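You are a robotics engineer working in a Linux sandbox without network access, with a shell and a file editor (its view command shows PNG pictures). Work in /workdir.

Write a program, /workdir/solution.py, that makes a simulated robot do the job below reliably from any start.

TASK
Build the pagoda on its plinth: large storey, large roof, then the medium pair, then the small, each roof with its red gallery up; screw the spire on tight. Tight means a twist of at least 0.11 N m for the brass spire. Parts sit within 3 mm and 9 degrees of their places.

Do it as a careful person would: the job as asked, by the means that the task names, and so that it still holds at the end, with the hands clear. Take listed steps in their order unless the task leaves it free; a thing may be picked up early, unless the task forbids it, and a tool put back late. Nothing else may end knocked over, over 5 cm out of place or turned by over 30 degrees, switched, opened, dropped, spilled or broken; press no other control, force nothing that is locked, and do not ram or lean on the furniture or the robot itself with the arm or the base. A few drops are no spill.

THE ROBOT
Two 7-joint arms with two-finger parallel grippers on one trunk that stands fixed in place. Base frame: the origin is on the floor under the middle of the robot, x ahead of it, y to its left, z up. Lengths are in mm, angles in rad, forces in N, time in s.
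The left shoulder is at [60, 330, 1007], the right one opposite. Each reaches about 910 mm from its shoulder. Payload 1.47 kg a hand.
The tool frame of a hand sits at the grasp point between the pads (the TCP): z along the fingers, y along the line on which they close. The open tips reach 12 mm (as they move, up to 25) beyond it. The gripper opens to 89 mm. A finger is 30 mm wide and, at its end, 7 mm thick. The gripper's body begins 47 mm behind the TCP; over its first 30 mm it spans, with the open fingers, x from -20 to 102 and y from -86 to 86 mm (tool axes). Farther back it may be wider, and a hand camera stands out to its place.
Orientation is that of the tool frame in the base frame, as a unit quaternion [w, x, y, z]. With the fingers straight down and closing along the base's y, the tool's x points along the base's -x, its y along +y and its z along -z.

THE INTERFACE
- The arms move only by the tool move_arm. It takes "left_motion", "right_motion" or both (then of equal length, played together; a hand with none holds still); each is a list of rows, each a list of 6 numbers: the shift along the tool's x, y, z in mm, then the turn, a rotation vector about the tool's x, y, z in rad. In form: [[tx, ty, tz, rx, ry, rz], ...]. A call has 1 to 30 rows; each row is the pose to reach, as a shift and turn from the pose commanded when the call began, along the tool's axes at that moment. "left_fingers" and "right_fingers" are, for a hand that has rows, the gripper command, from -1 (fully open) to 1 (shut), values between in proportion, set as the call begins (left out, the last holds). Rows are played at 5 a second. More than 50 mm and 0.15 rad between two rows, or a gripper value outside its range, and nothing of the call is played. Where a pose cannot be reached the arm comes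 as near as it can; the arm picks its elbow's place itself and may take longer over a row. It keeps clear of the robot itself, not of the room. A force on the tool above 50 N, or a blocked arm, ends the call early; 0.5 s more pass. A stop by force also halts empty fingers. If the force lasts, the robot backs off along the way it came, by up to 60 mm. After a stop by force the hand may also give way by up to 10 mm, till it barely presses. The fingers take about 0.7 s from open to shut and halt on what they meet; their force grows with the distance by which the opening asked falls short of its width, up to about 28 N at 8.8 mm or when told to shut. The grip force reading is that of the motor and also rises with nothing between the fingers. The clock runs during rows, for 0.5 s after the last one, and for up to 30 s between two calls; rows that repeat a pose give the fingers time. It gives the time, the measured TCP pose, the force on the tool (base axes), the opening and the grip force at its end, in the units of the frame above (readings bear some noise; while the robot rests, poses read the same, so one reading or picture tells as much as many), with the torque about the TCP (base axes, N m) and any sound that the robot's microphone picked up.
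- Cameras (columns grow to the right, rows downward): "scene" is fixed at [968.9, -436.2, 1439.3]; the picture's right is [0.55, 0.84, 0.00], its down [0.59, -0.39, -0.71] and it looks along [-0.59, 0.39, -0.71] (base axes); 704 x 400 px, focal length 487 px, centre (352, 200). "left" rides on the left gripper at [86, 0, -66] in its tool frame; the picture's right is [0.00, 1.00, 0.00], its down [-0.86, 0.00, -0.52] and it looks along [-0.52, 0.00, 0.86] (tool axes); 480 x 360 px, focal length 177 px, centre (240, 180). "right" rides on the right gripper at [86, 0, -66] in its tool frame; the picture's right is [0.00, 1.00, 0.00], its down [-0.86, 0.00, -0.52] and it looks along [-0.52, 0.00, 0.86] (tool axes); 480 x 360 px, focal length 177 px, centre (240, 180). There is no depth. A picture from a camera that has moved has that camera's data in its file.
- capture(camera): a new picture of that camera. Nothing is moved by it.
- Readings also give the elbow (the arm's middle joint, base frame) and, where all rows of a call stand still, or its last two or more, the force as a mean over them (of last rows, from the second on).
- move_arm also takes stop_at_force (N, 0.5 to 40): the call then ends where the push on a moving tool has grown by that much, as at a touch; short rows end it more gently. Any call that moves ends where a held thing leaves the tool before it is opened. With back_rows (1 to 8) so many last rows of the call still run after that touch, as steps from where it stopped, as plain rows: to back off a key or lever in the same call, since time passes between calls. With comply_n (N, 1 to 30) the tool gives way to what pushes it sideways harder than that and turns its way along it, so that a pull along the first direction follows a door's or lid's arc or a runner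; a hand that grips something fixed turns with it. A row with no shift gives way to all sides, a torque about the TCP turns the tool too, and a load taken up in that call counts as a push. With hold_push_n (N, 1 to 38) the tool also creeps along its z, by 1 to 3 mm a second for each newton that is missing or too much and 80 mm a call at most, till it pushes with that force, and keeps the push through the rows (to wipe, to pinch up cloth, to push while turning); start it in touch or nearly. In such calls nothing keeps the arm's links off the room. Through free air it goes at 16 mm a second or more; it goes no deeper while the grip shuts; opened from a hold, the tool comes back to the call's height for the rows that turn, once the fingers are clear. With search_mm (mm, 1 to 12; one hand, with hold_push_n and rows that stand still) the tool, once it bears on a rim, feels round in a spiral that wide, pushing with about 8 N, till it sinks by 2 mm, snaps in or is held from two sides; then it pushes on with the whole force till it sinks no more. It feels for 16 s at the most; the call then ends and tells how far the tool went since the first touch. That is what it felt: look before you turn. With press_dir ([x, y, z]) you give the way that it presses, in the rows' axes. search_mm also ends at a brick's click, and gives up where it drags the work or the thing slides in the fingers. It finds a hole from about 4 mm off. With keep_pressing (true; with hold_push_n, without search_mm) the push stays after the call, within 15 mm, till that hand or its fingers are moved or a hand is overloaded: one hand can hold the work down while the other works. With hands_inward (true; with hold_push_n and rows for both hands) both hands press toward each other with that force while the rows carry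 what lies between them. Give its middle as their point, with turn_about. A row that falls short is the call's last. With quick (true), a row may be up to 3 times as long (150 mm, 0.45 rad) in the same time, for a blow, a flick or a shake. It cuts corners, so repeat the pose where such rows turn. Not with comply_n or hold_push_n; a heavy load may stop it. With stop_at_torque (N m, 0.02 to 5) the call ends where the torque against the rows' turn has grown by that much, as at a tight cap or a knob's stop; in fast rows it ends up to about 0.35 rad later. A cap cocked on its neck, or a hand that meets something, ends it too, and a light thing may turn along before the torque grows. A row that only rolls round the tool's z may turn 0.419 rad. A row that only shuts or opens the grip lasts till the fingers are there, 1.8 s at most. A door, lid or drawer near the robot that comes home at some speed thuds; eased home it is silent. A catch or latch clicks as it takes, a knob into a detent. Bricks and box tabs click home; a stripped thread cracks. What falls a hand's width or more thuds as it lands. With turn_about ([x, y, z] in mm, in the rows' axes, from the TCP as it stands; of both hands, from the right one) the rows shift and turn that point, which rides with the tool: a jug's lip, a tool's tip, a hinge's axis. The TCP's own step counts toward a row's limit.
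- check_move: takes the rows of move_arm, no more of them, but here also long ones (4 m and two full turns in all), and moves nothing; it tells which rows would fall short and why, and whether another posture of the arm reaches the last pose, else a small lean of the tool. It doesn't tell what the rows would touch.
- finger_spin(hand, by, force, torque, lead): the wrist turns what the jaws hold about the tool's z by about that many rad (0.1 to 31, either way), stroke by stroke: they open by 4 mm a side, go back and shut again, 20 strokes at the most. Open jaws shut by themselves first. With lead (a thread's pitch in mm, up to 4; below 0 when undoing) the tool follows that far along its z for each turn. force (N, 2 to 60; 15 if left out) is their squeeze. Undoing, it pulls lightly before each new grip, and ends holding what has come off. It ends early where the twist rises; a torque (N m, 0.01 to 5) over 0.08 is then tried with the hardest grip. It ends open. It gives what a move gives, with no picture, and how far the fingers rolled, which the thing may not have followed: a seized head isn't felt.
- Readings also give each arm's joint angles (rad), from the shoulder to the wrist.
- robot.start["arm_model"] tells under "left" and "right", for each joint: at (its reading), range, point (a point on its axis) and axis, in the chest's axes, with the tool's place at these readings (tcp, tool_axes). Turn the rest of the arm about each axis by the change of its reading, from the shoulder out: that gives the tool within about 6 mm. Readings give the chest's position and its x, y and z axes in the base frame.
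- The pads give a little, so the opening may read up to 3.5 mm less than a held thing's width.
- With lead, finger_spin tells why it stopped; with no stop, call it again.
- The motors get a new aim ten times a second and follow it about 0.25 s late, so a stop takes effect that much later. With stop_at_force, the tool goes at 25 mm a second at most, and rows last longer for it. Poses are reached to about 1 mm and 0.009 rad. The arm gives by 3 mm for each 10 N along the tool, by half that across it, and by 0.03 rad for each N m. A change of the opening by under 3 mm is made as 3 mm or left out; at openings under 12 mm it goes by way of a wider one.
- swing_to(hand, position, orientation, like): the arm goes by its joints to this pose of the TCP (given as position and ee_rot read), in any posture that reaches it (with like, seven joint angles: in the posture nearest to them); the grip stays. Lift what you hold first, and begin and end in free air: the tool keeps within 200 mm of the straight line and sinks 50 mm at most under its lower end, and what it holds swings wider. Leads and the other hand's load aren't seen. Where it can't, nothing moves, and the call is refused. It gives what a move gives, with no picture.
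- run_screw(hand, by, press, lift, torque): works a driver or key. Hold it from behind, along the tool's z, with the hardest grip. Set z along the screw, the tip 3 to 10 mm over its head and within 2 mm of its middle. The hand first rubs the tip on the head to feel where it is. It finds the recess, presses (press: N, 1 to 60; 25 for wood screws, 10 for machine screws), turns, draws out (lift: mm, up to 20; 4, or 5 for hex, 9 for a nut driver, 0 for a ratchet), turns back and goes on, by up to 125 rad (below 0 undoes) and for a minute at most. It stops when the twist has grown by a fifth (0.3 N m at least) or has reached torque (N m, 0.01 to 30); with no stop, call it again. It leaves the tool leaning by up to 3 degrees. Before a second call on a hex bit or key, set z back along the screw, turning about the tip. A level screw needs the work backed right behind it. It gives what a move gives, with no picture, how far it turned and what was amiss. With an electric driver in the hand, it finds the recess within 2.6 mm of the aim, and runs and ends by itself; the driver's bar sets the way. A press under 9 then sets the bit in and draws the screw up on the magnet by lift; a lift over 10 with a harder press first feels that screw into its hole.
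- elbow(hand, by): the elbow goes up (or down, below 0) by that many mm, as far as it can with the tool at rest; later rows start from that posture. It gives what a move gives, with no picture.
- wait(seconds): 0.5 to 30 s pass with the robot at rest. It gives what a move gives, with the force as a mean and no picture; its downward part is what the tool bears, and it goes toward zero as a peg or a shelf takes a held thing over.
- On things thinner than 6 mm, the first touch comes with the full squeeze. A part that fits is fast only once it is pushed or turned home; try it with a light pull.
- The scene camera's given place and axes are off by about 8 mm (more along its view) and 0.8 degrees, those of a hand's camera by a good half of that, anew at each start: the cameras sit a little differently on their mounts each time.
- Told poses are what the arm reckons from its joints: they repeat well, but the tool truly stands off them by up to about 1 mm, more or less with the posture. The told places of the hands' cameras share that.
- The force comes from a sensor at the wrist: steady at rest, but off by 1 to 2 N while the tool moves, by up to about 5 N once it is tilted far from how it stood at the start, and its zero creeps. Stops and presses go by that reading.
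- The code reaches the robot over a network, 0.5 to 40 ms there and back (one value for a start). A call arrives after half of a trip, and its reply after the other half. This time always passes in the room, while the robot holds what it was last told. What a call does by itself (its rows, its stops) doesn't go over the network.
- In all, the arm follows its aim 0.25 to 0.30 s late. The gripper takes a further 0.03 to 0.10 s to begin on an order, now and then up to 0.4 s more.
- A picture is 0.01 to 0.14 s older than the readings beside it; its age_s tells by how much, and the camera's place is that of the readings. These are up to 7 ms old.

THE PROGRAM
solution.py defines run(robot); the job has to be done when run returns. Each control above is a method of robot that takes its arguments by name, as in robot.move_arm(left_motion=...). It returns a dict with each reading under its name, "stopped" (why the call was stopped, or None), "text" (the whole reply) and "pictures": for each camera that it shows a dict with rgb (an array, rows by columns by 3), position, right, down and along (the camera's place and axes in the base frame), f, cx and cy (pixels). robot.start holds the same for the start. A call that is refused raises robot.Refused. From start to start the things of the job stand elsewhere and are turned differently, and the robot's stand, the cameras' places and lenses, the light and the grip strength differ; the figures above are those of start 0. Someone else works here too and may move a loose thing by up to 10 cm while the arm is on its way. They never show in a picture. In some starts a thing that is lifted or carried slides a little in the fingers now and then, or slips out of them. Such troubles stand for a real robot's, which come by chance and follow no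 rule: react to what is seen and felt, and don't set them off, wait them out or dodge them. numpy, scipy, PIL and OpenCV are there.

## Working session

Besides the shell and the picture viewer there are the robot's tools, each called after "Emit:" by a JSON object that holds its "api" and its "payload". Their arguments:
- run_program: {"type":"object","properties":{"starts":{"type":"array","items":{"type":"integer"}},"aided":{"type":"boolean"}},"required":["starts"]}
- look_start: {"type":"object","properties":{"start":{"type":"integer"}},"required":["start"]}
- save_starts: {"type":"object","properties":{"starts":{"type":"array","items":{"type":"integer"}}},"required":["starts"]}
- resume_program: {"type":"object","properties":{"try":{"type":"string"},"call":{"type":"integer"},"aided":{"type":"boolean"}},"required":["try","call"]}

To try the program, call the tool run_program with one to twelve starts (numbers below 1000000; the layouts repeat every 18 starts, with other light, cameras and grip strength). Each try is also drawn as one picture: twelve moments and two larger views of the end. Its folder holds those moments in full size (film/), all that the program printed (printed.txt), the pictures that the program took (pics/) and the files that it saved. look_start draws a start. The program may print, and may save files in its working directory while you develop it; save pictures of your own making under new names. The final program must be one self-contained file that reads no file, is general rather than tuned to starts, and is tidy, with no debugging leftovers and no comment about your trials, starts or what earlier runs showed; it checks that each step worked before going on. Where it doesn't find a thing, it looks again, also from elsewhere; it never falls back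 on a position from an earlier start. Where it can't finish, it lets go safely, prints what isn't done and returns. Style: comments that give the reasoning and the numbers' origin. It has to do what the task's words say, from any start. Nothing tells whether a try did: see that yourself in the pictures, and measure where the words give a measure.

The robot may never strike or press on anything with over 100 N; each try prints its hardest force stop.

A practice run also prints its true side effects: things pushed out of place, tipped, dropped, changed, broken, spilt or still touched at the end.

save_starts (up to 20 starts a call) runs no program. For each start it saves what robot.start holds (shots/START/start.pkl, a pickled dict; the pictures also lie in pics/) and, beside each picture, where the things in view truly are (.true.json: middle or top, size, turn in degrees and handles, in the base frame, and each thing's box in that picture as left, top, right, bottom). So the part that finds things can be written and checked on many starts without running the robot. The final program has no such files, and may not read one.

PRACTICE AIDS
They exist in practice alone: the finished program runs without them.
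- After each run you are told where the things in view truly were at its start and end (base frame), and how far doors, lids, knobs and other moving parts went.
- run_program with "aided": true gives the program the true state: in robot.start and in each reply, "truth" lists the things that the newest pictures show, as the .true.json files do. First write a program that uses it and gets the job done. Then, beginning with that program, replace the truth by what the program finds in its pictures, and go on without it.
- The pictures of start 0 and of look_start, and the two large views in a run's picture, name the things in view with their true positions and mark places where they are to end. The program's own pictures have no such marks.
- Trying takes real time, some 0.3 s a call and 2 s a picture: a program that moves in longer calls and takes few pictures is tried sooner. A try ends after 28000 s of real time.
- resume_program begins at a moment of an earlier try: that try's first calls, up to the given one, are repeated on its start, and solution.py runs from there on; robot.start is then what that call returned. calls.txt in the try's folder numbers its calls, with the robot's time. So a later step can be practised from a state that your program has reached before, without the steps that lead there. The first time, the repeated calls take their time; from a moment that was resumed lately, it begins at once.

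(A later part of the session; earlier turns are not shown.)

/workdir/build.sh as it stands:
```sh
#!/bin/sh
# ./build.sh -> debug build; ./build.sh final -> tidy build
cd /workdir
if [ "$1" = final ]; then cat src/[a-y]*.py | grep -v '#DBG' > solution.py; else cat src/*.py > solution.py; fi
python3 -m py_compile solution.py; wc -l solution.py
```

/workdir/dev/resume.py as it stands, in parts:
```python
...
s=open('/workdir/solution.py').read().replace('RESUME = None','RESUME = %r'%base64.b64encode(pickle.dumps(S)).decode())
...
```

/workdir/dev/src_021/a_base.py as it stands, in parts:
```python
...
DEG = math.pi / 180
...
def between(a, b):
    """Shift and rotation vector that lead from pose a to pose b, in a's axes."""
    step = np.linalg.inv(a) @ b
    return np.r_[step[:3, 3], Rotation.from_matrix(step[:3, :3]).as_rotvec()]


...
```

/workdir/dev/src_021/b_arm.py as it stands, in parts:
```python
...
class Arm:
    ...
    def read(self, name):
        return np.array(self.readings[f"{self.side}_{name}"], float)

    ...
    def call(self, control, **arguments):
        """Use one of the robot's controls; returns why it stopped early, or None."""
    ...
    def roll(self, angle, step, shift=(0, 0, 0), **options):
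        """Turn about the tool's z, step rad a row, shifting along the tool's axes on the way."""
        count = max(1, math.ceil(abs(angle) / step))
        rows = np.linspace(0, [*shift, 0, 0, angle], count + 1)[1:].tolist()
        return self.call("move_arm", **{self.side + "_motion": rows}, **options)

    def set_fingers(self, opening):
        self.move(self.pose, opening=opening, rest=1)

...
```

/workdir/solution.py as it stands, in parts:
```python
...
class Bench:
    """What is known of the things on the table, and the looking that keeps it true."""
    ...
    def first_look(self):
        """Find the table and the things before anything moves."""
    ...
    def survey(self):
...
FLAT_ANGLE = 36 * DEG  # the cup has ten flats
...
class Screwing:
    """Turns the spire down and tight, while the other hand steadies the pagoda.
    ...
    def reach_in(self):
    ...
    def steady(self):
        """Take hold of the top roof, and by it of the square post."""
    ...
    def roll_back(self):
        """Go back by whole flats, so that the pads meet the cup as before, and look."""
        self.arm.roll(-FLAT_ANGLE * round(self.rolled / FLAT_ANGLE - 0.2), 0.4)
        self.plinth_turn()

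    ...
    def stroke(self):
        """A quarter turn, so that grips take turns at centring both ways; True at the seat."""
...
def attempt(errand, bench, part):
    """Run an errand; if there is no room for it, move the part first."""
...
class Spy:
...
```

```bash
cd /workdir && for r in 44 49; do echo == $r; awk '/STEADY/{f=1} f' runs/021_start$r/log.txt | grep -v '     >' | cut -c1-330; done
```

```text
== 44
209  349   STEADY True 68.0 [-0.7  0.6  0.3]
214  354     grip 25.2 [0.4 0.1 0. ] [0.43 0.61 0.01] [0.54 0.31 0.02] [0.34 0.13 0.01]
217  357    TRUE -68.0 -27.0
227  365     grip 24.8 [-0.38 -2.45  0.  ] [-0.48 -1.31  0.01] [-0.22 -0.88  0.01] [-0.16 -0.91  0.01] [-0.22 -0.54  0.  ] [-0.29 -0.62 -0.01] [-0.96  1.2   0.  ] [0.64 1.29 0.01] [0.64 1.06 0.01]
228  369   stroke 2.16 [-0.19  0.89 -0.2  -0.01] False
231  372    TRUE -68.0 -126.0
237  378     grip 24.8 [ 0.06  0.92 -0.02] [0.68 1.16 0.02] [0.59 0.55 0.01] [0.12 0.4  0.01] [-0.11  0.39  0.01]
238  383   stroke 1.94 [-0.46  0.31 -0.5   0.02] False
241  386     grip 24.8 [-0.11 -0.28 -0.01]
242  392   stroke 3.52 [ 0.98 -0.5  -0.    0.03] False
245  396    TRUE -68.0 49.0
247  398     grip 24.8 [ 0.13  0.06 -0.01]
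248  404   stroke 1.95 [ 0.24  0.87 -0.1   0.  ] False
251  408     grip 24.8 [-0.04 -0.09 -0.02]
252  413   stroke 3.52 [ 1.04 -0.64 -0.4   0.01] False
255  417    TRUE -68.0 -131.0
260  421     grip 24.8 [ 0.38  1.47 -0.02] [-0.85  0.59  0.01] [-0.48  0.46  0.01] [0.05 0.23 0.  ]
261  428   stroke 2.02 [ 0.05  1.34 -0.1   0.02] False
265  432     grip 24.8 [ 0.49 -0.36 -0.02] [-0.02 -0.31 -0.01]
266  439   stroke 3.62 [ 0.48  0.22  0.   -0.02] False
269  443    TRUE -69.0 44.0
274  449     grip 24.8 [-0.05 -1.72 -0.01] [-0.45 -1.36  0.01] [ 0.15 -0.67 -0.  ] [0.18 0.04 0.01]
275  455   stroke 1.49 [-1.03  0.05  0.    0.  ] False
279  460     grip 24.8 [ 0.14 -1.9   0.02] [-0.08 -0.3   0.01]
280  466   stroke 3.09 [-1.02 -1.84 -0.09 -0.02] False
283  469    TRUE -71.0 -142.0
292  477     grip 24.8 [0.81 1.84 0.  ] [0.06 1.01 0.02] [0.06 0.53 0.  ] [0.06 0.63 0.02] [0.17 0.74 0.02] [-1.24 -0.54  0.02] [-0.35 -0.4   0.03] [-0.12  0.09  0.02]
293  482   stroke 1.69 [-0.41 -0.58  0.4  -0.01] False
302  491     grip 24.8 [ 0.16 -1.93  0.01] [-0.21 -0.76  0.02] [-0.29 -0.63  0.02] [-0.39 -0.59  0.02] [ 0.04 -0.47  0.02] [ 0.26 -0.41  0.01] [ 0.15 -0.06  0.01]
303  495   stroke 3.41 [ 0.79 -0.03 -0.4   0.  ] False
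306  498    TRUE -71.0 20.0
310  502     grip 24.8 [-0.    0.73 -0.01] [0.14 0.49 0.02] [-0.17  0.19  0.  ]
311  507   stroke 1.89 [ 1.2   2.36  0.2  -0.  ] False
316  512     grip 24.8 [-0.15  2.06  0.01] [0.3  0.76 0.02] [0.08 0.12 0.02]
317  516   stroke 3.52 [ 1.55 -0.79  0.1   0.  ] False
320  519    TRUE -71.0 -166.0
325  524     grip 24.8 [-0.46 -1.43  0.01] [-0.26 -0.32  0.02] [ 0.09 -0.46  0.01] [-0.07 -0.27  0.01]
326  529   stroke 2.02 [ 0.32  1.2  -0.3   0.  ] False
333  536     grip 24.8 [-0.14  0.62  0.  ] [-0.25  0.37  0.01] [ 0.33 -1.3  -0.01] [ 0.26 -0.8   0.02] [-0.08 -0.01  0.02]
334  541   stroke 3.69 [ 0.99 -0.55 -0.6   0.04] False
337  545    TRUE -71.0 4.0
339  548     grip 24.8 [-0.28 -0.22  0.01]
340  552   stroke 0.78 [-0.24  0.42 -0.1  -0.04] True
343  554    TRUE -71.0 -45.0
346  558     grip 24.8 [-0.03 -0.81  0.02] [ 0.16 -0.22  0.04]
353  563    TRUE -71.0 -60.0
360  567    TRUE -71.0 -73.0
367  572    TRUE -71.0 -87.0
374  577    TRUE -71.0 -101.0
381  582    TRUE -71.0 -114.0
381  582   tighten 24.8 [ 0.   -0.03  0.06  0.03  0.04  0.04  0.06  0.02  0.04  0.05  0.04  0.06  0.05  0.05  0.08  0.06  0.05  0.06  0.07  0.06  0.05  0.05  0.07  0.01  0.08 -0.    0.07  0.02  0.08  0.07  0.08] 
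   push [0.81 0.27 0.38 0.44 0.15 0.51 0.29 0.39 0.21 0.23 0.81 0.54 0.61 0.39 0.48 0.9  0.51 0.41 1.46 0.89 0.14 0.03 0.52 0.7  0.77 0.64 0.82 0.26 0.87 0.71 0.88 1.97] fz -0.09269623620741818
384  585    TRUE -71.0 -114.0
387  588     grip 24.8 [-0.82 -1.82 -0.05] [ 0.47 -0.87  0.09]
394  593    TRUE -71.0 -129.0
401  598    TRUE -71.0 -143.0
408  603    TRUE -71.0 -157.0
415  608    TRUE -71.0 -170.0
422  612    TRUE -71.0 176.0
422  612   tighten 24.8 [0.   0.09 0.1  0.09 0.09 0.1  0.04 0.05 0.02 0.1  0.09 0.08 0.05 0.11 0.11 0.11 0.11 0.11 0.11 0.07 0.09 0.03 0.11 0.02 0.04 0.1  0.1  0.09 0.06 0.07 0.07] 
   push [1.99 0.99 0.49 0.55 0.37 0.1  0.13 0.37 0.31 0.41 0.48 0.54 0.46 0.57 2.46 1.02 0.53 0.45 0.44 0.78 1.55 1.15 1.03 0.34 0.67 0.57 0.33 0.68 0.97 1.14 1.69 0.65] fz -0.2991055569029859
425  615    TRUE -71.0 176.0
428  618     grip 24.8 [ 0.04  0.5  -0.07] [-0.31  0.03  0.06]
435  625    TRUE -71.0 161.0
442  630    TRUE -71.0 147.0
448  634   tighten 25.2 [0.   0.1  0.04 0.1  0.1  0.03 0.03 0.04 0.05 0.05 0.1  0.08 0.02 0.05 0.1  0.11 0.08 0.36 0.42] 
   push [0.5  0.31 1.33 1.63 2.41 1.63 1.68 1.73 2.03 1.62 0.72 0.5  0.52 0.54 1.66 0.93 0.77 0.51 0.85 0.97] fz 0.0009166958016308957
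452  640   plan right 16 0.18 [ 0.28 -1.   -0.53  2.34 -0.45  1.72 -0.45]
461  652   saw plinth [0.76] res [0.12] moved [-0.4 -1.  -0.1] [-0.1  0.1 -0.1] err [-0.5 -0.3 -0.6] TRUE yaw -71.0 spire 138.0 [568.0, -15.0, 971.0]
461  652   on post? spire 0.66/0.9 [-0. -0.  3.] Y 0.83/0.8 [-2.  3. -5.] Y
461  652   plan left 14 0.11 [-0.46 -0.8  -0.15  2.37 -0.1   1.56 -0.91]
== 49
223  367   STEADY True 68.0 [ 0.6 -1.7 -0.4]
225  369     grip 26.1 [ 0.1   0.26 -0.01]
228  372    TRUE -180.0 114.0
234  378     grip 26.1 [ 0.62 -1.14 -0.01] [ 0.56 -0.87  0.  ] [ 0.51 -0.7   0.02] [ 0.28 -0.53  0.02] [ 0.16 -0.35  0.01]
235  383   stroke 1.98 [-0.74 -0.36  0.1  -0.01] False
242  390     grip 26.1 [0.19 1.1  0.01] [-0.11  0.71  0.02] [-0.1   0.92  0.02] [-0.23  0.54  0.03] [-0.06  0.25  0.02]
243  394   stroke 3.65 [-0.07  1.25  0.   -0.  ] False
246  398    TRUE 180.0 -78.0
248  400     grip 26.1 [-0.07  0.31 -0.  ]
249  405   stroke 1.46 [-0.9  -0.65  0.8   0.01] False
252  408     grip 26.1 [-0.09 -0.05  0.01]
253  413   stroke 3.02 [-0.85 -1.09 -0.5   0.01] False
256  416    TRUE 180.0 103.0
260  420     grip 26.1 [-0.69  0.98 -0.  ] [-0.37  0.23  0.02] [-0.22 -0.05  0.02]
261  424   stroke 1.51 [-0.61 -0.81 -0.3  -0.01] False
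264  427     grip 26.1 [ 0.14 -0.04  0.  ]
265  433   stroke 3.08 [-0.73  0.97  0.1   0.01] False
268  437    TRUE 180.0 -80.0
271  440     grip 26.1 [-0.29  1.2  -0.  ] [0.13 0.17 0.02]
272  444   stroke 1.53 [-1.67 -2.29 -0.01 -0.01] False
283  454     grip 26.1 [-0.28 -1.47  0.01] [-0.69 -1.41  0.02] [-0.41 -1.15  0.01] [-0.32 -0.66  0.02] [ 0.94 -1.24  0.01] [ 0.75 -0.26  0.01] [ 0.45 -0.37  0.01] [-0.46 -0.23  0.01] [-0.82 -0.11  0.01]
284  458   stroke 3.3 [-1.01  0.98  0.1  -0.02] False
287  461    TRUE 179.0 87.0
291  465     grip 26.1 [-0.09  1.53  0.  ] [-0.18  0.67  0.02] [0.13 0.22 0.02]
292  469   stroke 1.78 [-0.48  0.19 -0.5  -0.  ] False
295  472     grip 26.1 [-0.2  -0.04 -0.  ]
296  475   stroke 2.59 [ 1.15  1.09 -0.39 -0.02] True
299  478    TRUE 179.0 -53.0
309  486     grip 26.1 [ 0.37 -1.04  0.  ] [ 0.13 -0.71  0.02] [ 0.28 -0.57  0.02] [ 0.25 -0.49  0.03] [ 0.65 -0.5   0.03] [-1.69  1.2   0.01] [-0.67  0.41  0.02] [ 0.4  -0.42  0.01] [ 0.13 -0.68  0.02]
316  491    TRUE 179.0 -77.0
320  494   tighten 26.1 [0.   0.01 0.02 0.01 0.02 0.01 0.01 0.01 0.03 0.02 0.02] 
   push [1.1  0.72 0.63 0.55 0.83 2.07 0.78 0.58 0.7  0.98 0.55 0.76 1.6  1.33 0.42 0.72 0.63 1.26 1.41] fz -0.20260401483249113
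325  499     grip 26.1 [-0.49  1.27  0.01] [-0.22  0.36  0.03] [0.02 0.16 0.02]
326  503   stroke 2.29 [-2.24 -2.06 -0.19  0.01] False
329  506    TRUE 179.0 -179.0
334  510     grip 26.1 [-0.01  1.1  -0.  ] [0.01 1.19 0.01] [-0.48  1.    0.01] [0.08 0.17 0.01]
335  515   stroke 2.05 [-4.07 -1.97 -0.38  0.02] False
338  519    TRUE 178.0 87.0
348  527     grip 26.1 [-0.3   1.58 -0.01] [-0.41  0.92  0.  ] [-0.04  0.68  0.01] [-0.36  0.3   0.01] [-0.1  -0.68  0.01] [-0.22 -0.61  0.02] [-0.29 -1.02  0.01] [-0.64 -0.65  0.02] [-0.05 -0.82  0.02]
349  531   stroke 1.94 [-4.96 -3.05 -1.48  0.02] False
352  535     grip 26.1 [0.09 0.1  0.  ]
353  541   stroke 3.51 [-3.49  3.51 -0.8   0.02] False
356  545    TRUE 179.0 -104.0
363  551     grip 26.1 [-0.15 -1.01 -0.  ] [ 0.41 -0.81 -0.  ] [ 0.29 -0.53  0.02] [-0.04 -0.64  0.02] [-0.16 -0.55  0.01] [-0.26 -0.26  0.01]
364  555   stroke 2.07 [-4.55 -2.53 -0.98 -0.  ] False
367  558    TRUE 179.0 159.0
377  566     grip 26.1 [ 0.25  1.09 -0.01] [0.77 2.1  0.03] [0.4  2.09 0.02] [0.3  1.13 0.01] [-0.68 -1.86  0.02] [-0.82 -1.07  0.03] [-0.29 -0.5   0.03] [-0.64 -0.13  0.04] [-0.42 -0.72  0.01]
378  570   stroke 1.24 [-0.72 -2.16  0.3  -0.05] True
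381  573    TRUE 179.0 99.0
387  578     grip 26.1 [-1.2   3.08  0.01] [-0.36  1.8   0.  ] [0.17 0.59 0.01] [ 0.43 -0.08  0.01] [-0.48  0.09  0.06]
394  583    TRUE 178.0 80.0
401  587    TRUE 178.0 66.0
408  592    TRUE 178.0 55.0
415  597    TRUE 178.0 41.0
422  601    TRUE 178.0 28.0
422  601   tighten 26.1 [0.   0.06 0.04 0.05 0.03 0.06 0.05 0.04 0.07 0.07 0.04 0.07 0.07 0.06 0.07 0.07 0.04 0.09 0.09 0.05 0.07 0.08 0.09 0.06 0.05 0.09 0.07 0.1  0.06 0.04 0.11] 
   push [3.31 1.84 0.62 0.44 0.49 1.14 0.24 0.36 0.68 2.53 1.74 0.6  0.37 0.89 1.18 0.31 0.64 1.14 0.78 0.39 0.71 2.1  0.66 0.5  0.51 1.25 1.04 1.16 0.59 1.86 0.64 0.43 0.06 1.27 0.89] fz -0.9014886638115435
425  604    TRUE 178.0 28.0
427  606     grip 25.7 [-0.66  1.35  0.06]
434  611    TRUE 178.0 15.0
441  616    TRUE 178.0 2.0
448  620    TRUE 178.0 -10.0
455  625    TRUE 178.0 -21.0
462  630    TRUE 178.0 -29.0
462  630   tighten 24.8 [ 0.    0.06  0.09  0.09  0.04  0.1   0.01  0.05  0.08  0.09  0.06  0.06  0.1   0.08  0.07  0.07  0.04  0.1   0.06  0.03  0.05  0.06  0.04  0.05  0.06 -0.02  0.05  0.09  0.1   0.04  0.08] 
   push [1.5  0.81 0.82 0.03 0.73 0.44 0.8  0.85 0.48 1.17 0.82 0.34 1.1  0.61 0.36 1.41 1.06 1.62 0.9  1.15 1.34 0.12 0.46 0.22 2.18 1.14 0.62 0.71 0.67 1.01 1.62] fz -0.28766591859063984
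465  632    TRUE 178.0 -29.0
468  636     grip 24.8 [-0.26  0.99 -0.04] [ 0.35 -0.29  0.06]
475  640    TRUE 178.0 -43.0
482  645    TRUE 178.0 -57.0
489  650    TRUE 178.0 -71.0
496  654    TRUE 178.0 -84.0
503  659    TRUE 178.0 -98.0
503  659   tighten 24.8 [0.   0.12 0.11 0.11 0.06 0.06 0.1  0.07 0.09 0.12 0.13 0.09 0.12 0.13 0.12 0.13 0.13 0.08 0.13 0.12 0.09 0.14 0.1  0.11 0.12 0.14 0.13 0.13 0.1  0.15 0.15] 
   push [1.02 0.45 0.41 0.27 0.3  0.18 0.1  0.6  0.23 0.47 0.85 0.1  0.3  1.17 2.03 0.52 0.49 0.51 1.33 0.43 0.23 0.45 1.01 0.68 0.42 0.15 0.64 0.08 0.99 0.35 0.74 0.52] fz 0.2005867123490611
506  662    TRUE 178.0 -98.0
509  665     grip 24.8 [ 0.53 -1.87 -0.03] [ 0.04 -0.55  0.13]
512  667   tighten 24.8 [0.   0.13 0.29 0.4 ] 
   push [1.94 0.55 0.36 0.45 1.79] fz 0.005988370133944598
516  673   plan right 16 0.15 [ 0.16 -0.95 -0.48  2.34 -0.39  1.68 -0.53]
523  684   saw plinth [0.73] res [0.13] moved [ 1.2  0.6 -0.7] [ 0.  -0.  -0.1] err [ 1.3  0.  -1.2] TRUE yaw 178.0 spire -103.0 [684.0, 67.0, 971.0]
523  684   on post? spire 0.63/0.9 [-1.  0. -2.] Y 0.73/0.7 [ -3.  -5. -10.] Y
523  684   plan left 16 0.12 [-0.25 -0.83 -0.27  2.36 -0.2   1.59  1.3 ]
```

```bash
cd /workdir && ls runs/021_start44; cat runs/021_start44/printed.txt | tail -20 | cut -c1-600; for r in 44 49 42 32 45; do echo == $r; awk '/STEADY/{f=1} f' runs/021_start$r/log.txt | grep '     >' | grep -v 'stops so far: [0-9]*, the hardest at [0-9]* N$' | cut -c1-250; done; for r in 42 32 45; do echo == $r; awk '/STEADY/{f=1} f' runs/021_start$r/log.txt | grep -E 'TRUE|tighten|True' | sed 's/saw plinth.*TRUE/TRUE/' | cut -c1-230 | awk '/TRUE/{printf "%s|", substr($0,10); next} {print ""; print}' | sed 's/ *TRUE//g'; done
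```

```text
calls.txt
film
film.png
log.txt
notes.pkl
pics
printed.txt
solution.py
states.pkl
The pagoda is built and its spire is tight.
calls 464 t 658.1 cpu 49 real 1139
== 44
340  552      > move_arm stopped in row 10 (left hand): the torque grew by the amount asked; the commanded pose is now the measured one
== 49
296  475      > move_arm stopped in row 10 (left hand): the torque grew by the amount asked; the commanded pose is now the measured one
378  570      > move_arm stopped in row 10 (left hand): the torque grew by the amount asked; the commanded pose is now the measured one
== 42
372  628      > move_arm stops so far: 18, the hardest at 91 N | stopped in row 8 (right hand): the torque grew by the amount asked; the commanded pose is now the measured one
== 32
337  536      > move_arm stopped in row 13 (left hand): the torque grew by the amount asked; the commanded pose is now the measured one
== 45
312  523      > move_arm stopped in row 11 (right hand): the torque grew by the amount asked; the commanded pose is now the measured one
== 42

281  475   STEADY True 68.0 [ 0.4 -1.9  0.2]
 -90.0 88.0| -90.0 -98.0| -90.0 80.0| -91.0 -100.0| -91.0 78.0| -91.0 -102.0| -91.0 75.0| -91.0 -105.0|
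372  628   stroke 2.14 [0.18 0.33 0.19 0.02] True
 -91.0 126.0| -91.0 112.0| -91.0 98.0| -91.0 84.0| -91.0 71.0| -91.0 57.0|
412  658   tighten 24.8 [ 0.   -0.02  0.03  0.04  0.06 -0.02  0.07  0.02  0.05 -0.02  0.04  0.06  0.04  0.02  0.05  0.05  0.    0.06  0.07  0.03  0.03  0.06  0.07  0.08  0.08  0.08  0.06  0.07  0.08  0.08  0.08] 
 -91.0 57.0| -91.0 43.0| -91.0 30.0| -91.0 16.0| -91.0 2.0| -91.0 -11.0|
452  686   tighten 24.8 [0.   0.05 0.09 0.07 0.06 0.08 0.04 0.08 0.08 0.07 0.09 0.07 0.09 0.08 0.07 0.1  0.09 0.1  0.09 0.09 0.11 0.1  0.11 0.11 0.09 0.12 0.11 0.1  0.09 0.09 0.12] 
 -91.0 -11.0| -91.0 -26.0| -91.0 -40.0| -91.0 -54.0| -91.0 -67.0| -91.0 -81.0|
493  715   tighten 24.8 [0.   0.11 0.05 0.08 0.11 0.07 0.09 0.12 0.1  0.12 0.12 0.1  0.12 0.1  0.1  0.12 0.11 0.1  0.12 0.12 0.11 0.14 0.14 0.14 0.14 0.1  0.14 0.15 0.12 0.13 0.09] 
 -91.0 -81.0| -91.0 -95.0|
507  726   tighten 24.8 [0.   0.14 0.08 0.08 0.13 0.16 0.15 0.17] 
 yaw -91.0 spire -98.0 [471.0, -54.0, 971.0]|== 32

209  356   STEADY True 68.0 [-1.3 -0.2  1.1]
 -88.0 45.0| -88.0 -54.0| -88.0 113.0| -88.0 13.0| -88.0 -179.0| -89.0 -7.0| -89.0 170.0| -89.0 -13.0| -89.0 163.0|
337  536   stroke 2.8 [ 1.25  1.49  0.4  -0.01] True
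 -89.0 14.0| -89.0 -2.0| -89.0 -15.0| -89.0 -29.0| -89.0 -43.0| -89.0 -56.0|
378  565   tighten 26.0 [0.   0.03 0.06 0.05 0.07 0.06 0.06 0.04 0.04 0.02 0.05 0.07 0.07 0.06 0.04 0.05 0.06 0.07 0.06 0.08 0.05 0.05 0.04 0.03 0.07 0.05 0.05 0.06 0.08 0.09 0.03] 
 -89.0 -56.0| -89.0 -71.0| -89.0 -85.0| -89.0 -99.0| -89.0 -112.0| -89.0 -126.0|
419  594   tighten 26.0 [0.   0.08 0.09 0.07 0.09 0.08 0.09 0.1  0.1  0.06 0.1  0.08 0.11 0.09 0.08 0.11 0.1  0.1  0.07 0.1  0.09 0.05 0.11 0.07 0.08 0.11 0.08 0.09 0.07 0.08 0.09] 
 -89.0 -126.0| -89.0 -140.0| -89.0 -154.0| -89.0 -160.0|
451  617   tighten 24.8 [ 0.    0.13  0.09  0.13  0.14  0.14  0.13  0.13  0.1   0.11  0.12  0.14  0.16  0.12  0.13  0.14  0.14  0.11  0.07  0.04 -0.04 -0.01  0.13  0.27] 
 yaw -89.0 spire -160.0 [625.0, 217.0, 971.0]|== 45
 yaw -119.0 spire 11.0 [662.0, -100.0, 975.0]| yaw -119.0 spire -170.0 [662.0, -100.0, 974.0]| yaw -119.0 spire 11.0 [662.0, -100.0, 974.0]| yaw -119.0 spire -162.0 [662.0, -100.0, 973.0]| yaw -119.0 spire 11.0 [662.0, -101.0, 973.0]| yaw -120.0 spire -170.0 [662.0, -100.0, 972.0]| yaw -120.0 spire 9.0 [662.0, -101.0, 972.0]| yaw -120.0 spire -171.0 [662.0, -101.0, 971.0]|
312  523   stroke 2.74 [-0.06 -0.64 -0.5  -0.04] True
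 yaw -120.0 spire 30.0 [662.0, -101.0, 971.0]| yaw -120.0 spire 17.0 [662.0, -101.0, 971.0]|
327  535   tighten 24.8 [0.   0.05 0.05 0.08 0.1  0.12 0.13 0.13 0.17 0.17] 
 yaw -120.0 spire 11.0 [662.0, -101.0, 971.0]|
```

```bash
cd /workdir && for r in 19 20 22 24 26 27 31 39; do echo; echo == $r; awk '/stroke/{f=1} f' runs/020_start$r/log.txt | grep -E 'TRUE|tighten|True' | sed 's/saw plinth.*TRUE yaw/TRUE/; s/spire//; s/\[[0-9.-]*, [0-9.-]*, \([0-9]*\).0\]/z\1/' | cut -c1-230 | awk '/TRUE/{printf "%s|", substr($0,10); next} {print ""; print}' | sed 's/ *TRUE//g; s/\.0 / /g'; done
```

```text
== 19
 -91  -37 z975| -92  141 z974| -93  -50 z973| -94  119 z973| -94  -71 z972| -95  107 z972| -95  -75 z971| -97  -176 z971|
347  547   stroke 2.22 [-0.05  0.24 -0.   -0.08] True
 -101  68 z971|
358  557   tighten 26 [0.   0.1  0.09 0.12 0.16 0.19] 
 -101  55 z971|
== 20
 -175  -155 z974| -177  2 z974| -178  172 z973| -178  -9 z973| -178  167 z972| -179  -19 z972| -179  162 z971|
376  604   stroke 2.27 [-0.12  0.22 -0.4  -0.1 ] True
 179  49 z971| 179  42 z971|
394  619   tighten 24.9 [ 0.    0.14  0.16  0.1   0.11  0.1   0.07  0.04  0.02 -0.05  0.09  0.19] 
 178  41 z971|
== 22
 -87  -168 z974| -87  12 z974| -87  -169 z973| -87  11 z973| -88  -176 z972| -88  -1 z972| -89  165 z971|
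336  553   stroke 2.55 [-0.15  0.07 -0.2  -0.05] True
 -89  38 z971| -92  22 z971|
350  565   tighten 25 [0.   0.1  0.09 0.13 0.15 0.1  0.01 0.16] 
 -93  20 z971|
== 24
 -91  138 z974| -91  -60 z974| -92  104 z973| -92  -79 z973| -92  102 z972| -92  -80 z972| -92  98 z971|
312  499   stroke 1.85 [ 0.42 -0.09  0.2  -0.06] True
 -92  -10 z971|
324  509   tighten 24.8 [0.   0.07 0.07 0.12 0.13 0.16 0.17] 
 -92  -25 z971|
== 26
 -66  -63 z974| -66  114 z974| -66  -70 z973| -67  109 z973| -67  -73 z972| -67  101 z972| -119  -86 z971| -119  -86 z971| -119  -86 z971| -119  -95 z971|
524  887   stroke 2.92 [ 0.89  0.29 -0.4  -0.04] True
 -119  90 z971| -119  74 z971| -119  72 z971|
547  906   tighten 24.7 [ 0.    0.05  0.09  0.1   0.11  0.13  0.15  0.11  0.11  0.09  0.06  0.03 -0.03  0.11  0.17] 
 -119  71 z971|
== 27
 -121  -67 z975| -121  102 z974| -121  7 z974| -123  176 z973| -123  75 z973| -123  -110 z972| -123  68 z972| -123  -112 z971| -123  64 z971|
373  592   stroke 0.69 [ 0.3  -0.4   0.2  -0.04] True
 -123  49 z971| -123  34 z971|
388  605   tighten 25.6 [0.   0.06 0.07 0.08 0.09 0.12 0.15 0.17 0.19] 
 -123  30 z971|
== 31
 -179  -77 z974| -179  91 z974| -179  -95 z973| -179  79 z973| -179  -101 z972| -180  77 z972| -180  -21 z971| -180  158 z971|
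357  573   stroke 0.88 [-0.5   0.17  0.1  -0.09] True
 -180  119 z971|
366  580   tighten 25.9 [0.   0.13 0.14 0.19 0.2 ] 
 -180  110 z971|
== 39
 -93  -111 z974| -93  62 z974| -93  -120 z973| -94  51 z973| -94  -140 z972| -94  31 z972| -94  -160 z971|
337  502   stroke 2.04 [-0.08  0.09  0.2  -0.06] True
 -94  103 z971| -94  93 z971| -95  88 z971| -105  75 z971|
364  524   tighten 24.8 [ 0.    0.05  0.07  0.1   0.1   0.06  0.03  0.02 -0.05  0.07  0.12  0.13  0.07  0.05  0.12 -0.    0.12 -0.01  0.05] 
 -105  75 z971| -127  51 z971|
383  540   tighten 24.8 [0.   0.14 0.11 0.1  0.11 0.1  0.08] 
 -128  51 z971|
390  548   tighten 24.8 [0.   0.24 0.2 ] 
 -128  47 z971|
```

```bash
cd /workdir; sed -n '205,212p;338,347p' runs/021_start44/calls.txt | cut -c1-200; sed -n '310,330p' runs/021_start45/calls.txt | cut -c1-160; cat dev/resume.py
cat > dev/e8lib.py <<'E'
np.set_printoptions(precision=2, suppress=True, linewidth=250)
class A(Arm):
    def __init__(s, robot, side, rd): s.robot, s.side, s.readings, s.way_out = robot, side, rd, []
def truth(robot, cam):
    T = {t['name']: t for t in robot.capture(camera=cam)['truth']}
    return ' '.join('%s %s %s %s' % (k[:5], T[k]['yaw'], T[k]['centre'], T[k].get('tilt', '')) for k in ('pagoda plinth', 'small pagoda roof', 'brass spire') if k in T)
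def steps(a, h, n, size=0.04, limit=0.3):
    a.call('wait', seconds=0.5); z = a.load; a.set_fingers(0); out = []
    for _ in range(n):
        l = a.load - z; a.roll(size, size, shift=np.r_[0.2 * l[:2], 0]); out.append([(a.load - z)[3], (a.load - z)[2], h.read('contact_force')[2]])
        if out[-1][0] > limit: break
    out = np.array(out); print(' w', a.opening, 'T', (out[:, 0] * 100).round().astype(int), 'fz', out[-1, 1].round(1), 'helper fz', out[[0, -1], 2], h.read('torque'))
    a.set_fingers(42)
E
cat > dev/e8.py <<'E'
def run(robot):
    rd = dict(robot.wait(seconds=0.5)); a, h = A(robot, 'left', rd), A(robot, 'right', rd)
    print(truth(robot, 'left'), h.read('contact_force'))
    steps(a, h, 8, 0.08); a.roll(-0.628, .4)
    steps(a, h, 8, 0.08); a.roll(-0.628, .4)
    print(truth(robot, 'right'), h.read('contact_force'), h.read('torque'))
    h.set_fingers(88); h.call('wait', seconds=0.5)
    print('released', truth(robot, 'right'), h.read('contact_force'), h.read('torque'))
    for _ in range(5):
        steps(a, h, 8, 0.08, 0.17); a.roll(-0.628, .4); print(truth(robot, 'left'))
E
cat src/a_base.py src/b_arm.py dev/e8lib.py dev/e8.py > solution.py
```

```text
205 342.2 s swing_to
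206 343.7 s swing_to
207 344.9 s move_arm
208 347.9 s move_arm
209 349.3 s move_arm
210 350.3 s wait
211 351.5 s move_arm
212 352.3 s move_arm
338 546.2 s wait
339 547.6 s move_arm
340 551.8 s move_arm
341 553.2 s move_arm
342 554.2 s move_arm
343 554.2 s capture
344 555.3 s wait
345 557.0 s move_arm
346 557.8 s move_arm
347 558.6 s move_arm
310 517.5 s wait
311 518.9 s move_arm
312 522.6 s move_arm
313 523.8 s move_arm
314 525.9 s move_arm
315 525.9 s capture
316 527.2 s wait
317 528.3 s move_arm
318 529.1 s move_arm
319 529.8 s move_arm
320 530.6 s move_arm
321 531.3 s move_arm
322 532.1 s move_arm
323 532.8 s move_arm
324 532.9 s capture
325 533.9 s move_arm
326 534.6 s move_arm
327 535.4 s move_arm
328 536.7 s move_arm
329 537.7 s move_arm
330 541.6 s move_arm
"""python3 dev/resume.py RUN:CALL ... -> debug solution.py that continues from these states"""
import sys,pickle,base64,os
os.system('/workdir/build.sh')
S=[]
for a in sys.argv[1:]:
    r,c=a.split(':'); st=pickle.load(open(f'/workdir/runs/{r}/states.pkl','rb')); c=max(st) if c=='last' else int(c); S.append(st[c]); print(r,c)
s=open('/workdir/solution.py').read().replace('RESUME = None','RESUME = %r'%base64.b64encode(pickle.dumps(S)).decode())
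open('/workdir/solution.py','w').write(s)
```

Emit:
{"api": "resume_program", "payload": {"try": "021_start44", "call": 343, "aided": true}}

```text
start 44: the program ran to its end; ended at 622 s after 76 calls; force stops 0; side effects: pagoda roof small is still touched; picture: runs/025_start44/film.png
truly, at the start (base frame, mm): pagoda plinth middle [567.0, -14.0, 853.0], turned -68.0 degrees; large pagoda storey middle [445.0, -134.0, 776.0], turned 82.0 degrees; large pagoda roof middle [556.0, 218.0, 772.0], turned 172.0 degrees; medium pagoda storey middle [442.0, 206.0, 774.0], turned 17.0 degrees; medium pagoda roof middle [580.0, -173.0, 772.0], turned -97.0 degrees; small pagoda storey middle [466.0, -210.0, 772.0], turned 149.0 degrees; small pagoda roof middle [437.0, -1.0, 772.0], turned -92.0 degrees; brass spire middle [459.0, 89.0, 769.0], turned -92.0 degrees; fabric mist bottle middle [610.0, -504.0, 1191.0], turned -100.0 degrees; new paperback middle [708.0, 92.0, 782.0], turned -97.0 degrees; recipe card middle [695.0, 260.0, 761.0], turned -86.0 degrees; paperback book middle [705.0, 90.0, 768.0], turned -84.0 degrees; cassette middle [690.0, -210.0, 764.0], turned -82.0 degrees; cassette middle [695.0, -80.0, 764.0], turned -100.0 degrees; right bench drawer middle [589.0, 85.0, 645.0], slid to 0.0 (shut 0.0, open 320.0)
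truly, at the end (base frame, mm): pagoda plinth middle [565.0, -19.0, 853.0], turned -108.0 degrees; large pagoda storey middle [565.0, -20.0, 798.0], turned 73.0 degrees; large pagoda roof middle [565.0, -20.0, 825.0], turned 73.0 degrees; medium pagoda storey middle [566.0, -20.0, 851.0], turned 72.0 degrees; medium pagoda roof middle [566.0, -20.0, 876.0], turned -108.0 degrees; small pagoda storey middle [566.0, -19.0, 900.0], turned 162.0 degrees; small pagoda roof middle [565.0, -19.0, 924.0], turned -103.0 degrees; brass spire middle [565.0, -19.0, 970.0], turned 148.0 degrees; cassette middle [695.0, -80.0, 764.0], turned -100.0 degrees; new paperback middle [708.0, 92.0, 782.0], turned -97.0 degrees; paperback book middle [705.0, 90.0, 768.0], turned -84.0 degrees; cassette middle [690.0, -210.0, 764.0], turned -82.0 degrees; disc player play key middle [825.0, -65.0, 801.0], slid to -0.0 (shut 0.0, open 2.0); disc player skip key middle [825.0, -94.0, 801.0], slid to -0.0 (shut 0.0, open 2.0); disc player open catch middle [850.0, -70.0, 807.0], slid to -0.0 (shut 0.0, open 6.0); cassette middle [780.0, -205.0, 764.0], turned -95.0 degrees
truly, parts that move: right bench drawer slides from 0 (shut) to 320 (open) mm: 0 at the start, 0 to 0 on the way, 0 at the end; disc player play key slides from 0 (shut) to 2 (open) mm: -0 at the start, -0 to -0 on the way, -0 at the end; disc player skip key slides from 0 (shut) to 2 (open) mm: -0 at the start, -0 to -0 on the way, -0 at the end; disc player open catch slides from 0 (shut) to 6 (open) mm: -0 at the start, -0 to -0 on the way, -0 at the end; disc player lid turns from 0 (shut) to 100 (open) degrees: 0.1 at the start, 0.1 to 0.1 on the way, 0.1 at the end
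pagod -71.0 [568.0, -15.0, 853.0] 0 small -66.0 [568.0, -15.0, 924.0] 0 brass -45.0 [568.0, -15.0, 971.0] 0 [-0.3 -0.5  0.3]
 w 24.8 T [4 6 6 5 4 7 6 7] fz 0.5 helper fz [-0.4 -0.4] [-0.1   0.04  0.07]
 w 24.8 T [ 7  6  6  9  7  9  8 -2] fz -0.4 helper fz [-0.2 -0.3] [ 0.19 -0.13  0.03]
pagod -71.0 [568.0, -15.0, 853.0] 0 small -66.0 [568.0, -15.0, 924.0] 0 brass -117.0 [568.0, -15.0, 971.0] 0 [ 0.2 -0.7 -0.1] [ 0.11 -0.14 -0.03]
released pagod -71.0 [568.0, -15.0, 853.0] 0 small -66.0 [568.0, -15.0, 924.0] 0 brass -117.0 [568.0, -15.0, 971.0] 0 [ 0.2 -0.1 -0.6] [ 0.04 -0.1   0.01]
 w 24.8 T [24] fz -0.2 helper fz [0. 0.] [ 0.   -0.02 -0.01]
pagod -75.0 [568.0, -14.0, 853.0] 0 small -70.0 [568.0, -14.0, 924.0] 0 brass -121.0 [568.0, -14.0, 971.0] 0
 w 24.8 T [15 14 18] fz -0.1 helper fz [-0.3 -0.2] [ 0.01 -0.05  0.05]
pagod -88.0 [568.0, -15.0, 853.0] 0 small -83.0 [568.0, -15.0, 924.0] 0 brass -134.0 [568.0, -15.0, 971.0] 0
 w 24.8 T [23] fz 0.0 helper fz [-0.1 -0.1] [ 0.01 -0.04  0.07]
pagod -92.0 [568.0, -15.0, 853.0] 0 small -87.0 [568.0, -15.0, 924.0] 0 brass -138.0 [568.0, -15.0, 971.0] 0
 w 25.2 T [11  7  9  7  8  9  7  8] fz 0.0 helper fz [-1.2  0.2] [ 0.    0.   -0.01]
pagod -101.0 [566.0, -18.0, 853.0] 0 small -96.0 [566.0, -18.0, 924.0] 0 brass -174.0 [566.0, -18.0, 970.0] 0
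 w 24.8 T [ 7 10  7 10  9 10 11  8] fz 2.8 helper fz [-0.5 -0.3] [ 0.   -0.02 -0.1 ]
pagod -108.0 [565.0, -19.0, 853.0] 0 small -103.0 [565.0, -19.0, 924.0] 0 brass 148.0 [565.0, -19.0, 970.0] 0
```

```bash
cd /workdir && cat > dev/e9.py <<'E'
def truth(robot, cam):
    T = {t['name']: t for t in robot.capture(camera=cam)['truth']}
    return ' '.join('%s %.0f %s' % (k[:5], T[k]['yaw'], np.array(T[k]['centre'], int)) for k in ('pagoda plinth', 'brass spire') if k in T)
def steps(a, n, size=0.04, limit=0.3):
    a.call('wait', seconds=0.5); z = a.load; a.set_fingers(0); out = []
    for _ in range(n):
        l = a.load - z; a.roll(size, abs(size), shift=np.r_[0.2 * l[:2], 0]); out.append((a.load - z)[3])
        if abs(out[-1]) > limit: break
    print(' w', a.opening, 'T', (np.array(out) * 100).round().astype(int), end=' ')
    a.set_fingers(42)
def _run(robot):
    b = Bench(robot); b.first_look(); b.survey(); b.pagoda.height = 176
    attempt(Delivery, b, b.spire); s = Screwing(b); s.reach_in(); a = s.arm
    s.roll_back(); print(truth(robot, a.side))
    for k in range(30):
        if s.stroke():
            print('stop at stroke', k, 'call', Spy.calls, truth(robot, a.side))
            if k > 13: break
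    for _ in range(6):
        s.roll_back(); steps(a, 8, 0.08, 0.22); print(truth(robot, a.side))
    s.steady(); print('helper', s.helper.opening)
    for _ in range(4):
        a.roll(-FLAT_ANGLE * round(s.rolled / FLAT_ANGLE - 0.2), 0.4); steps(a, 8, 0.08, 0.35); print(truth(robot, a.side))
E
./build.sh; cat dev/e9.py >> solution.py
```

```text
1976 solution.py
```

Emit:
{"api": "run_program", "payload": {"starts": [42,44,70], "aided": true}}

```text
start 42: the program ran to its end; ended at 263 s after 181 calls; force stops 0; side effects: none; picture: runs/026_start42/film.png
truly, at the start (base frame, mm): pagoda plinth middle [470.0, -55.0, 853.0], turned -90.0 degrees; large pagoda storey middle [428.0, -153.0, 776.0], turned 1.0 degrees; large pagoda roof middle [467.0, 96.0, 772.0], turned -106.0 degrees; medium pagoda storey middle [350.0, 144.0, 774.0], turned -72.0 degrees; medium pagoda roof middle [481.0, -259.0, 772.0], turned -61.0 degrees; small pagoda storey middle [340.0, 50.0, 772.0], turned -86.0 degrees; small pagoda roof middle [343.0, -83.0, 772.0], turned 7.0 degrees; brass spire middle [290.0, 179.0, 768.0], turned -106.0 degrees; new paperback middle [608.0, 42.0, 782.0], turned -97.0 degrees; recipe card middle [595.0, 210.0, 761.0], turned -86.0 degrees; paperback book middle [605.0, 40.0, 768.0], turned -84.0 degrees; cassette middle [590.0, -260.0, 764.0], turned -82.0 degrees; eject key middle [622.0, -484.0, 905.0], slid to -0.0 (shut 0.0, open 8.0); cassette middle [595.0, -130.0, 764.0], turned -100.0 degrees; recipe card middle [695.0, 225.0, 761.0], turned -93.0 degrees; rubber stamp middle [750.0, 110.0, 799.0], turned -90.0 degrees
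truly, at the end (base frame, mm): pagoda plinth middle [470.0, -57.0, 853.0], turned -147.0 degrees; large pagoda storey middle [428.0, -153.0, 776.0], turned 1.0 degrees; large pagoda roof middle [467.0, 96.0, 772.0], turned -106.0 degrees; medium pagoda storey middle [350.0, 144.0, 774.0], turned -72.0 degrees; medium pagoda roof middle [481.0, -259.0, 772.0], turned -61.0 degrees; small pagoda storey middle [340.0, 50.0, 772.0], turned -86.0 degrees; small pagoda roof middle [343.0, -83.0, 772.0], turned 7.0 degrees; brass spire middle [470.0, -57.0, 971.0], turned -79.0 degrees; cassette middle [595.0, -130.0, 764.0], turned -100.0 degrees; new paperback middle [608.0, 42.0, 782.0], turned -97.0 degrees; paperback book middle [605.0, 40.0, 768.0], turned -84.0 degrees; cassette middle [590.0, -260.0, 764.0], turned -82.0 degrees; right bench drawer middle [489.0, 35.0, 645.0], slid to 0.0 (shut 0.0, open 320.0); cassette middle [680.0, -255.0, 764.0], turned -95.0 degrees
truly, parts that move: eject key slides from 0 (shut) to 8 (open) mm: -0 at the start, -0 to -0 on the way, -0 at the end; right bench drawer slides from 0 (shut) to 320 (open) mm: 0 at the start, 0 to 0 on the way, 0 at the end; disc player open catch slides from 0 (shut) to 6 (open) mm: -0 at the start, -0 to -0 on the way, -0 at the end; disc player lid turns from 0 (shut) to 100 (open) degrees: 0.1 at the start, 0.1 to 0.1 on the way, 0.1 at the end; disc player play key slides from 0 (shut) to 2 (open) mm: -0 at the start, -0 to -0 on the way, -0 at the end; disc player skip key slides from 0 (shut) to 2 (open) mm: -0 at the start, -0 to -0 on the way, -0 at the end
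pagod -90 [470 -55 853] brass -22 [470 -55 975]
stop at stroke 15 call 150 pagod -91 [470 -56 853] brass -6 [470 -56 971]
 w 24.8 T [10 13 15  6  5  4  7  6] pagod -110 [470 -56 853] brass -42 [470 -56 971]
 w 24.8 T [7 8 4 6 9 2 3 6] pagod -147 [470 -57 853] brass -79 [470 -57 971]
Traceback (most recent call last):
  File "solution.py", line 1946, in run
    try: _run(spy)
         ~~~~^^^^^
  File "solution.py", line 1996, in _run
    s.roll_back(); steps(a, 8, 0.08, 0.22); print(truth(robot, a.side))
    ~~~~~~~~~~~^^
  File "solution.py", line 1757, in roll_back
    self.plinth_turn()
    ~~~~~~~~~~~~~~~~^^
  File "solution.py", line 1766, in plinth_turn
    raise Lost(self.pagoda)
<run_path>.Lost: the plinth is not where it should be

calls 181 t 262.8 cpu 21 real 247

start 44: the program ran to its end; ended at 323 s after 249 calls; force stops 0; side effects: none; picture: runs/026_start44/film.png
truly, at the start (base frame, mm): pagoda plinth middle [567.0, -14.0, 853.0], turned -68.0 degrees; large pagoda storey middle [445.0, -134.0, 776.0], turned 82.0 degrees; large pagoda roof middle [556.0, 218.0, 772.0], turned 172.0 degrees; medium pagoda storey middle [442.0, 206.0, 774.0], turned 17.0 degrees; medium pagoda roof middle [580.0, -173.0, 772.0], turned -97.0 degrees; small pagoda storey middle [466.0, -210.0, 772.0], turned 149.0 degrees; small pagoda roof middle [437.0, -1.0, 772.0], turned -92.0 degrees; brass spire middle [459.0, 89.0, 769.0], turned -92.0 degrees; fabric mist bottle middle [610.0, -504.0, 1191.0], turned -100.0 degrees; new paperback middle [708.0, 92.0, 782.0], turned -97.0 degrees; recipe card middle [695.0, 260.0, 761.0], turned -86.0 degrees; paperback book middle [705.0, 90.0, 768.0], turned -84.0 degrees; cassette middle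 [690.0, -210.0, 764.0], turned -82.0 degrees; cassette middle [695.0, -80.0, 764.0], turned -100.0 degrees; right bench drawer middle [589.0, 85.0, 645.0], slid to 0.0 (shut 0.0, open 320.0)
truly, at the end (base frame, mm): pagoda plinth middle [562.0, -18.0, 853.0], turned 153.0 degrees; large pagoda storey middle [445.0, -134.0, 776.0], turned 82.0 degrees; large pagoda roof middle [556.0, 218.0, 772.0], turned 172.0 degrees; medium pagoda storey middle [442.0, 206.0, 774.0], turned 17.0 degrees; medium pagoda roof middle [580.0, -173.0, 772.0], turned -97.0 degrees; small pagoda storey middle [466.0, -210.0, 772.0], turned 149.0 degrees; small pagoda roof middle [437.0, -1.0, 772.0], turned -92.0 degrees; brass spire middle [562.0, -18.0, 971.0], turned -138.0 degrees; cassette middle [695.0, -80.0, 764.0], turned -100.0 degrees; new paperback middle [708.0, 92.0, 782.0], turned -97.0 degrees; paperback book middle [705.0, 90.0, 768.0], turned -84.0 degrees; cassette middle [690.0, -210.0, 764.0], turned -82.0 degrees; disc player play key middle [825.0, -65.0, 801.0], slid to -0.0 (shut 0.0, open 2.0); disc player skip key middle [825.0, -94.0, 801.0], slid to -0.0 (shut 0.0, open 2.0); disc player open catch middle [850.0, -70.0, 807.0], slid to -0.0 (shut 0.0, open 6.0); cassette middle [780.0, -205.0, 764.0], turned -95.0 degrees
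truly, parts that move: right bench drawer slides from 0 (shut) to 320 (open) mm: 0 at the start, 0 to 0 on the way, 0 at the end; disc player play key slides from 0 (shut) to 2 (open) mm: -0 at the start, -0 to -0 on the way, -0 at the end; disc player skip key slides from 0 (shut) to 2 (open) mm: -0 at the start, -0 to -0 on the way, -0 at the end; disc player open catch slides from 0 (shut) to 6 (open) mm: -0 at the start, -0 to -0 on the way, -0 at the end
pagod -68 [566 -13 853] brass 0 [566 -13 975]
stop at stroke 15 call 190 pagod -93 [564 -16 853] brass -7 [564 -16 971]
 w 26.0 T [3 3 2 0 7 4 1 1] pagod -123 [562 -18 853] brass -43 [562 -18 971]
 w 25.6 T [4 5 3 4 2 4 4 0] pagod -146 [562 -15 853] brass -77 [562 -15 971]
 w 24.8 T [ 2  1  5  1  7  2  1 -1] pagod -172 [563 -15 853] brass -103 [563 -15 971]
 w 24.8 T [ 2  1 -2  2  4  7  0  4] pagod 153 [562 -18 853] brass -138 [562 -18 971]
Traceback (most recent call last):
  File "solution.py", line 1946, in run
    try: _run(spy)
         ~~~~^^^^^
  File "solution.py", line 1996, in _run
    s.roll_back(); steps(a, 8, 0.08, 0.22); print(truth(robot, a.side))
    ~~~~~~~~~~~^^
  File "solution.py", line 1757, in roll_back
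    self.plinth_turn()
    ~~~~~~~~~~~~~~~~^^
  File "solution.py", line 1766, in plinth_turn
    raise Lost(self.pagoda)
<run_path>.Lost: the plinth is not where it should be

calls 249 t 322.9 cpu 23 real 293

start 70: the program ran to its end; ended at 281 s after 178 calls; force stops 0; side effects: none; picture: runs/026_start70/film.png
truly, at the start (base frame, mm): pagoda plinth middle [559.0, 119.0, 853.0], turned -85.0 degrees; large pagoda storey middle [445.0, -2.0, 776.0], turned 31.0 degrees; large pagoda roof middle [517.0, 237.0, 772.0], turned -2.0 degrees; medium pagoda storey middle [586.0, 403.0, 774.0], turned -164.0 degrees; medium pagoda roof middle [535.0, -107.0, 772.0], turned -81.0 degrees; small pagoda storey middle [438.0, -128.0, 772.0], turned -90.0 degrees; small pagoda roof middle [448.0, 107.0, 772.0], turned -41.0 degrees; brass spire middle [592.0, -1.0, 769.0], turned -176.0 degrees; cassette middle [690.0, -110.0, 764.0], turned -82.0 degrees; cassette middle [695.0, 20.0, 764.0], turned -100.0 degrees; cassette middle [780.0, -105.0, 764.0], turned -95.0 degrees; new paperback middle [708.0, 192.0, 782.0], turned -97.0 degrees; cassette tray middle [790.0, -376.0, 920.0], slid to 0.3 (shut 0.0, open 86.0); paperback book middle [705.0, 190.0, 768.0], turned -84.0 degrees
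truly, at the end (base frame, mm): pagoda plinth middle [557.0, 118.0, 853.0], turned -152.0 degrees; large pagoda storey middle [445.0, -2.0, 776.0], turned 31.0 degrees; large pagoda roof middle [517.0, 237.0, 772.0], turned -2.0 degrees; medium pagoda storey middle [586.0, 403.0, 774.0], turned -164.0 degrees; medium pagoda roof middle [535.0, -107.0, 772.0], turned -81.0 degrees; small pagoda storey middle [438.0, -128.0, 772.0], turned -90.0 degrees; small pagoda roof middle [448.0, 107.0, 772.0], turned -40.0 degrees; brass spire middle [557.0, 118.0, 971.0], turned 56.0 degrees; new paperback middle [708.0, 192.0, 782.0], turned -97.0 degrees; paperback book middle [705.0, 190.0, 768.0], turned -84.0 degrees; cassette middle [695.0, 20.0, 764.0], turned -100.0 degrees; disc player play key middle [825.0, 35.0, 801.0], slid to -0.0 (shut 0.0, open 2.0); right bench drawer middle [589.0, 185.0, 645.0], slid to 0.0 (shut 0.0, open 320.0); cassette middle [690.0, -110.0, 764.0], turned -82.0 degrees; disc player skip key middle [825.0, 6.0, 801.0], slid to -0.0 (shut 0.0, open 2.0); disc player open catch middle [850.0, 30.0, 807.0], slid to -0.0 (shut 0.0, open 6.0)
truly, parts that move: cassette tray slides from 0 (shut) to 86 (open) mm: 0.3 at the start, 0.3 to 0.3 on the way, 0.3 at the end; disc player open catch slides from 0 (shut) to 6 (open) mm: -0 at the start, -0 to -0 on the way, -0 at the end; disc player lid turns from 0 (shut) to 100 (open) degrees: 0.1 at the start, 0.1 to 0.1 on the way, 0.1 at the end; disc player play key slides from 0 (shut) to 2 (open) mm: -0 at the start, -0 to -0 on the way, -0 at the end; disc player skip key slides from 0 (shut) to 2 (open) mm: -0 at the start, -0 to -0 on the way, -0 at the end; right bench drawer slides from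 0 (shut) to 320 (open) mm: 0 at the start, 0 to 0 on the way, 0 at the end
pagod -84 [559 119 853] brass 124 [559 119 975]
stop at stroke 15 call 147 pagod -97 [557 118 853] brass 128 [557 118 971]
 w 25.0 T [10 12 13 15  2  6  4  2] pagod -115 [557 118 853] brass 92 [557 118 971]
 w 25.0 T [6 5 4 1 0 0 2 0] pagod -152 [557 118 853] brass 56 [557 118 971]
Traceback (most recent call last):
  File "solution.py", line 1946, in run
    try: _run(spy)
         ~~~~^^^^^
  File "solution.py", line 1996, in _run
    s.roll_back(); steps(a, 8, 0.08, 0.22); print(truth(robot, a.side))
    ~~~~~~~~~~~^^
  File "solution.py", line 1757, in roll_back
    self.plinth_turn()
    ~~~~~~~~~~~~~~~~^^
  File "solution.py", line 1766, in plinth_turn
    raise Lost(self.pagoda)
<run_path>.Lost: the plinth is not where it should be

calls 178 t 281.3 cpu 26 real 278
```

```bash
cd /workdir; grep -h -E 'corner|edge' runs/026_*/log.txt; cat > dev/e8.py <<'E'
def run(robot):
    rd = dict(robot.wait(seconds=0.5)); a, h = A(robot, 'left', rd), A(robot, 'right', rd)
    print(truth(robot, 'left'))
    for lim, step in ((0.12, .04), (0.16, .04), (0.2, .02), (0.25, 0.04)):
        a.call('wait', seconds=0.5); z = a.load; a.set_fingers(0); p = a.pose
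        st = a.roll(min(0.9, step * 30), step, stop_at_torque=lim); l = a.load - z
        ang = between(p, a.pose)[5]; a.set_fingers(42)
        print(lim, step, bool(st), 'rolled', round(ang / DEG), l, truth(robot, 'left'))
        if ang > .4: a.roll(-.628, .4)
    o = robot.finger_spin(hand='left', by=0.8, torque=0.2, lead=1); rd.update(o)
    print([l for l in o['text'].split('\n') if not l.startswith(('left_', 'right_', 'chest'))], truth(robot, 'left'))
E
cat src/a_base.py src/b_arm.py dev/e8lib.py dev/e8.py > solution.py
```

```text
  3    0 corner [ 279. -327.]
  3    0   edge right [1.22 1.87 0.48 0.86 1.35 0.23 1.26 2.12 0.51]
 16   26 corner [ 282. -330.]
  3    0 corner [ 378. -282.]
  3    0   edge right [0.78 1.09 0.09 0.16 0.27 0.   1.06 1.87 0.36]
 17   26 corner [ 381. -282.]
  3    0 corner [ 381. -174.]
  3    0   edge right [1.2  1.45 0.61 0.39 0.62 0.1  1.65 2.02 1.  ]
 16   26 corner [ 381. -177.]
```

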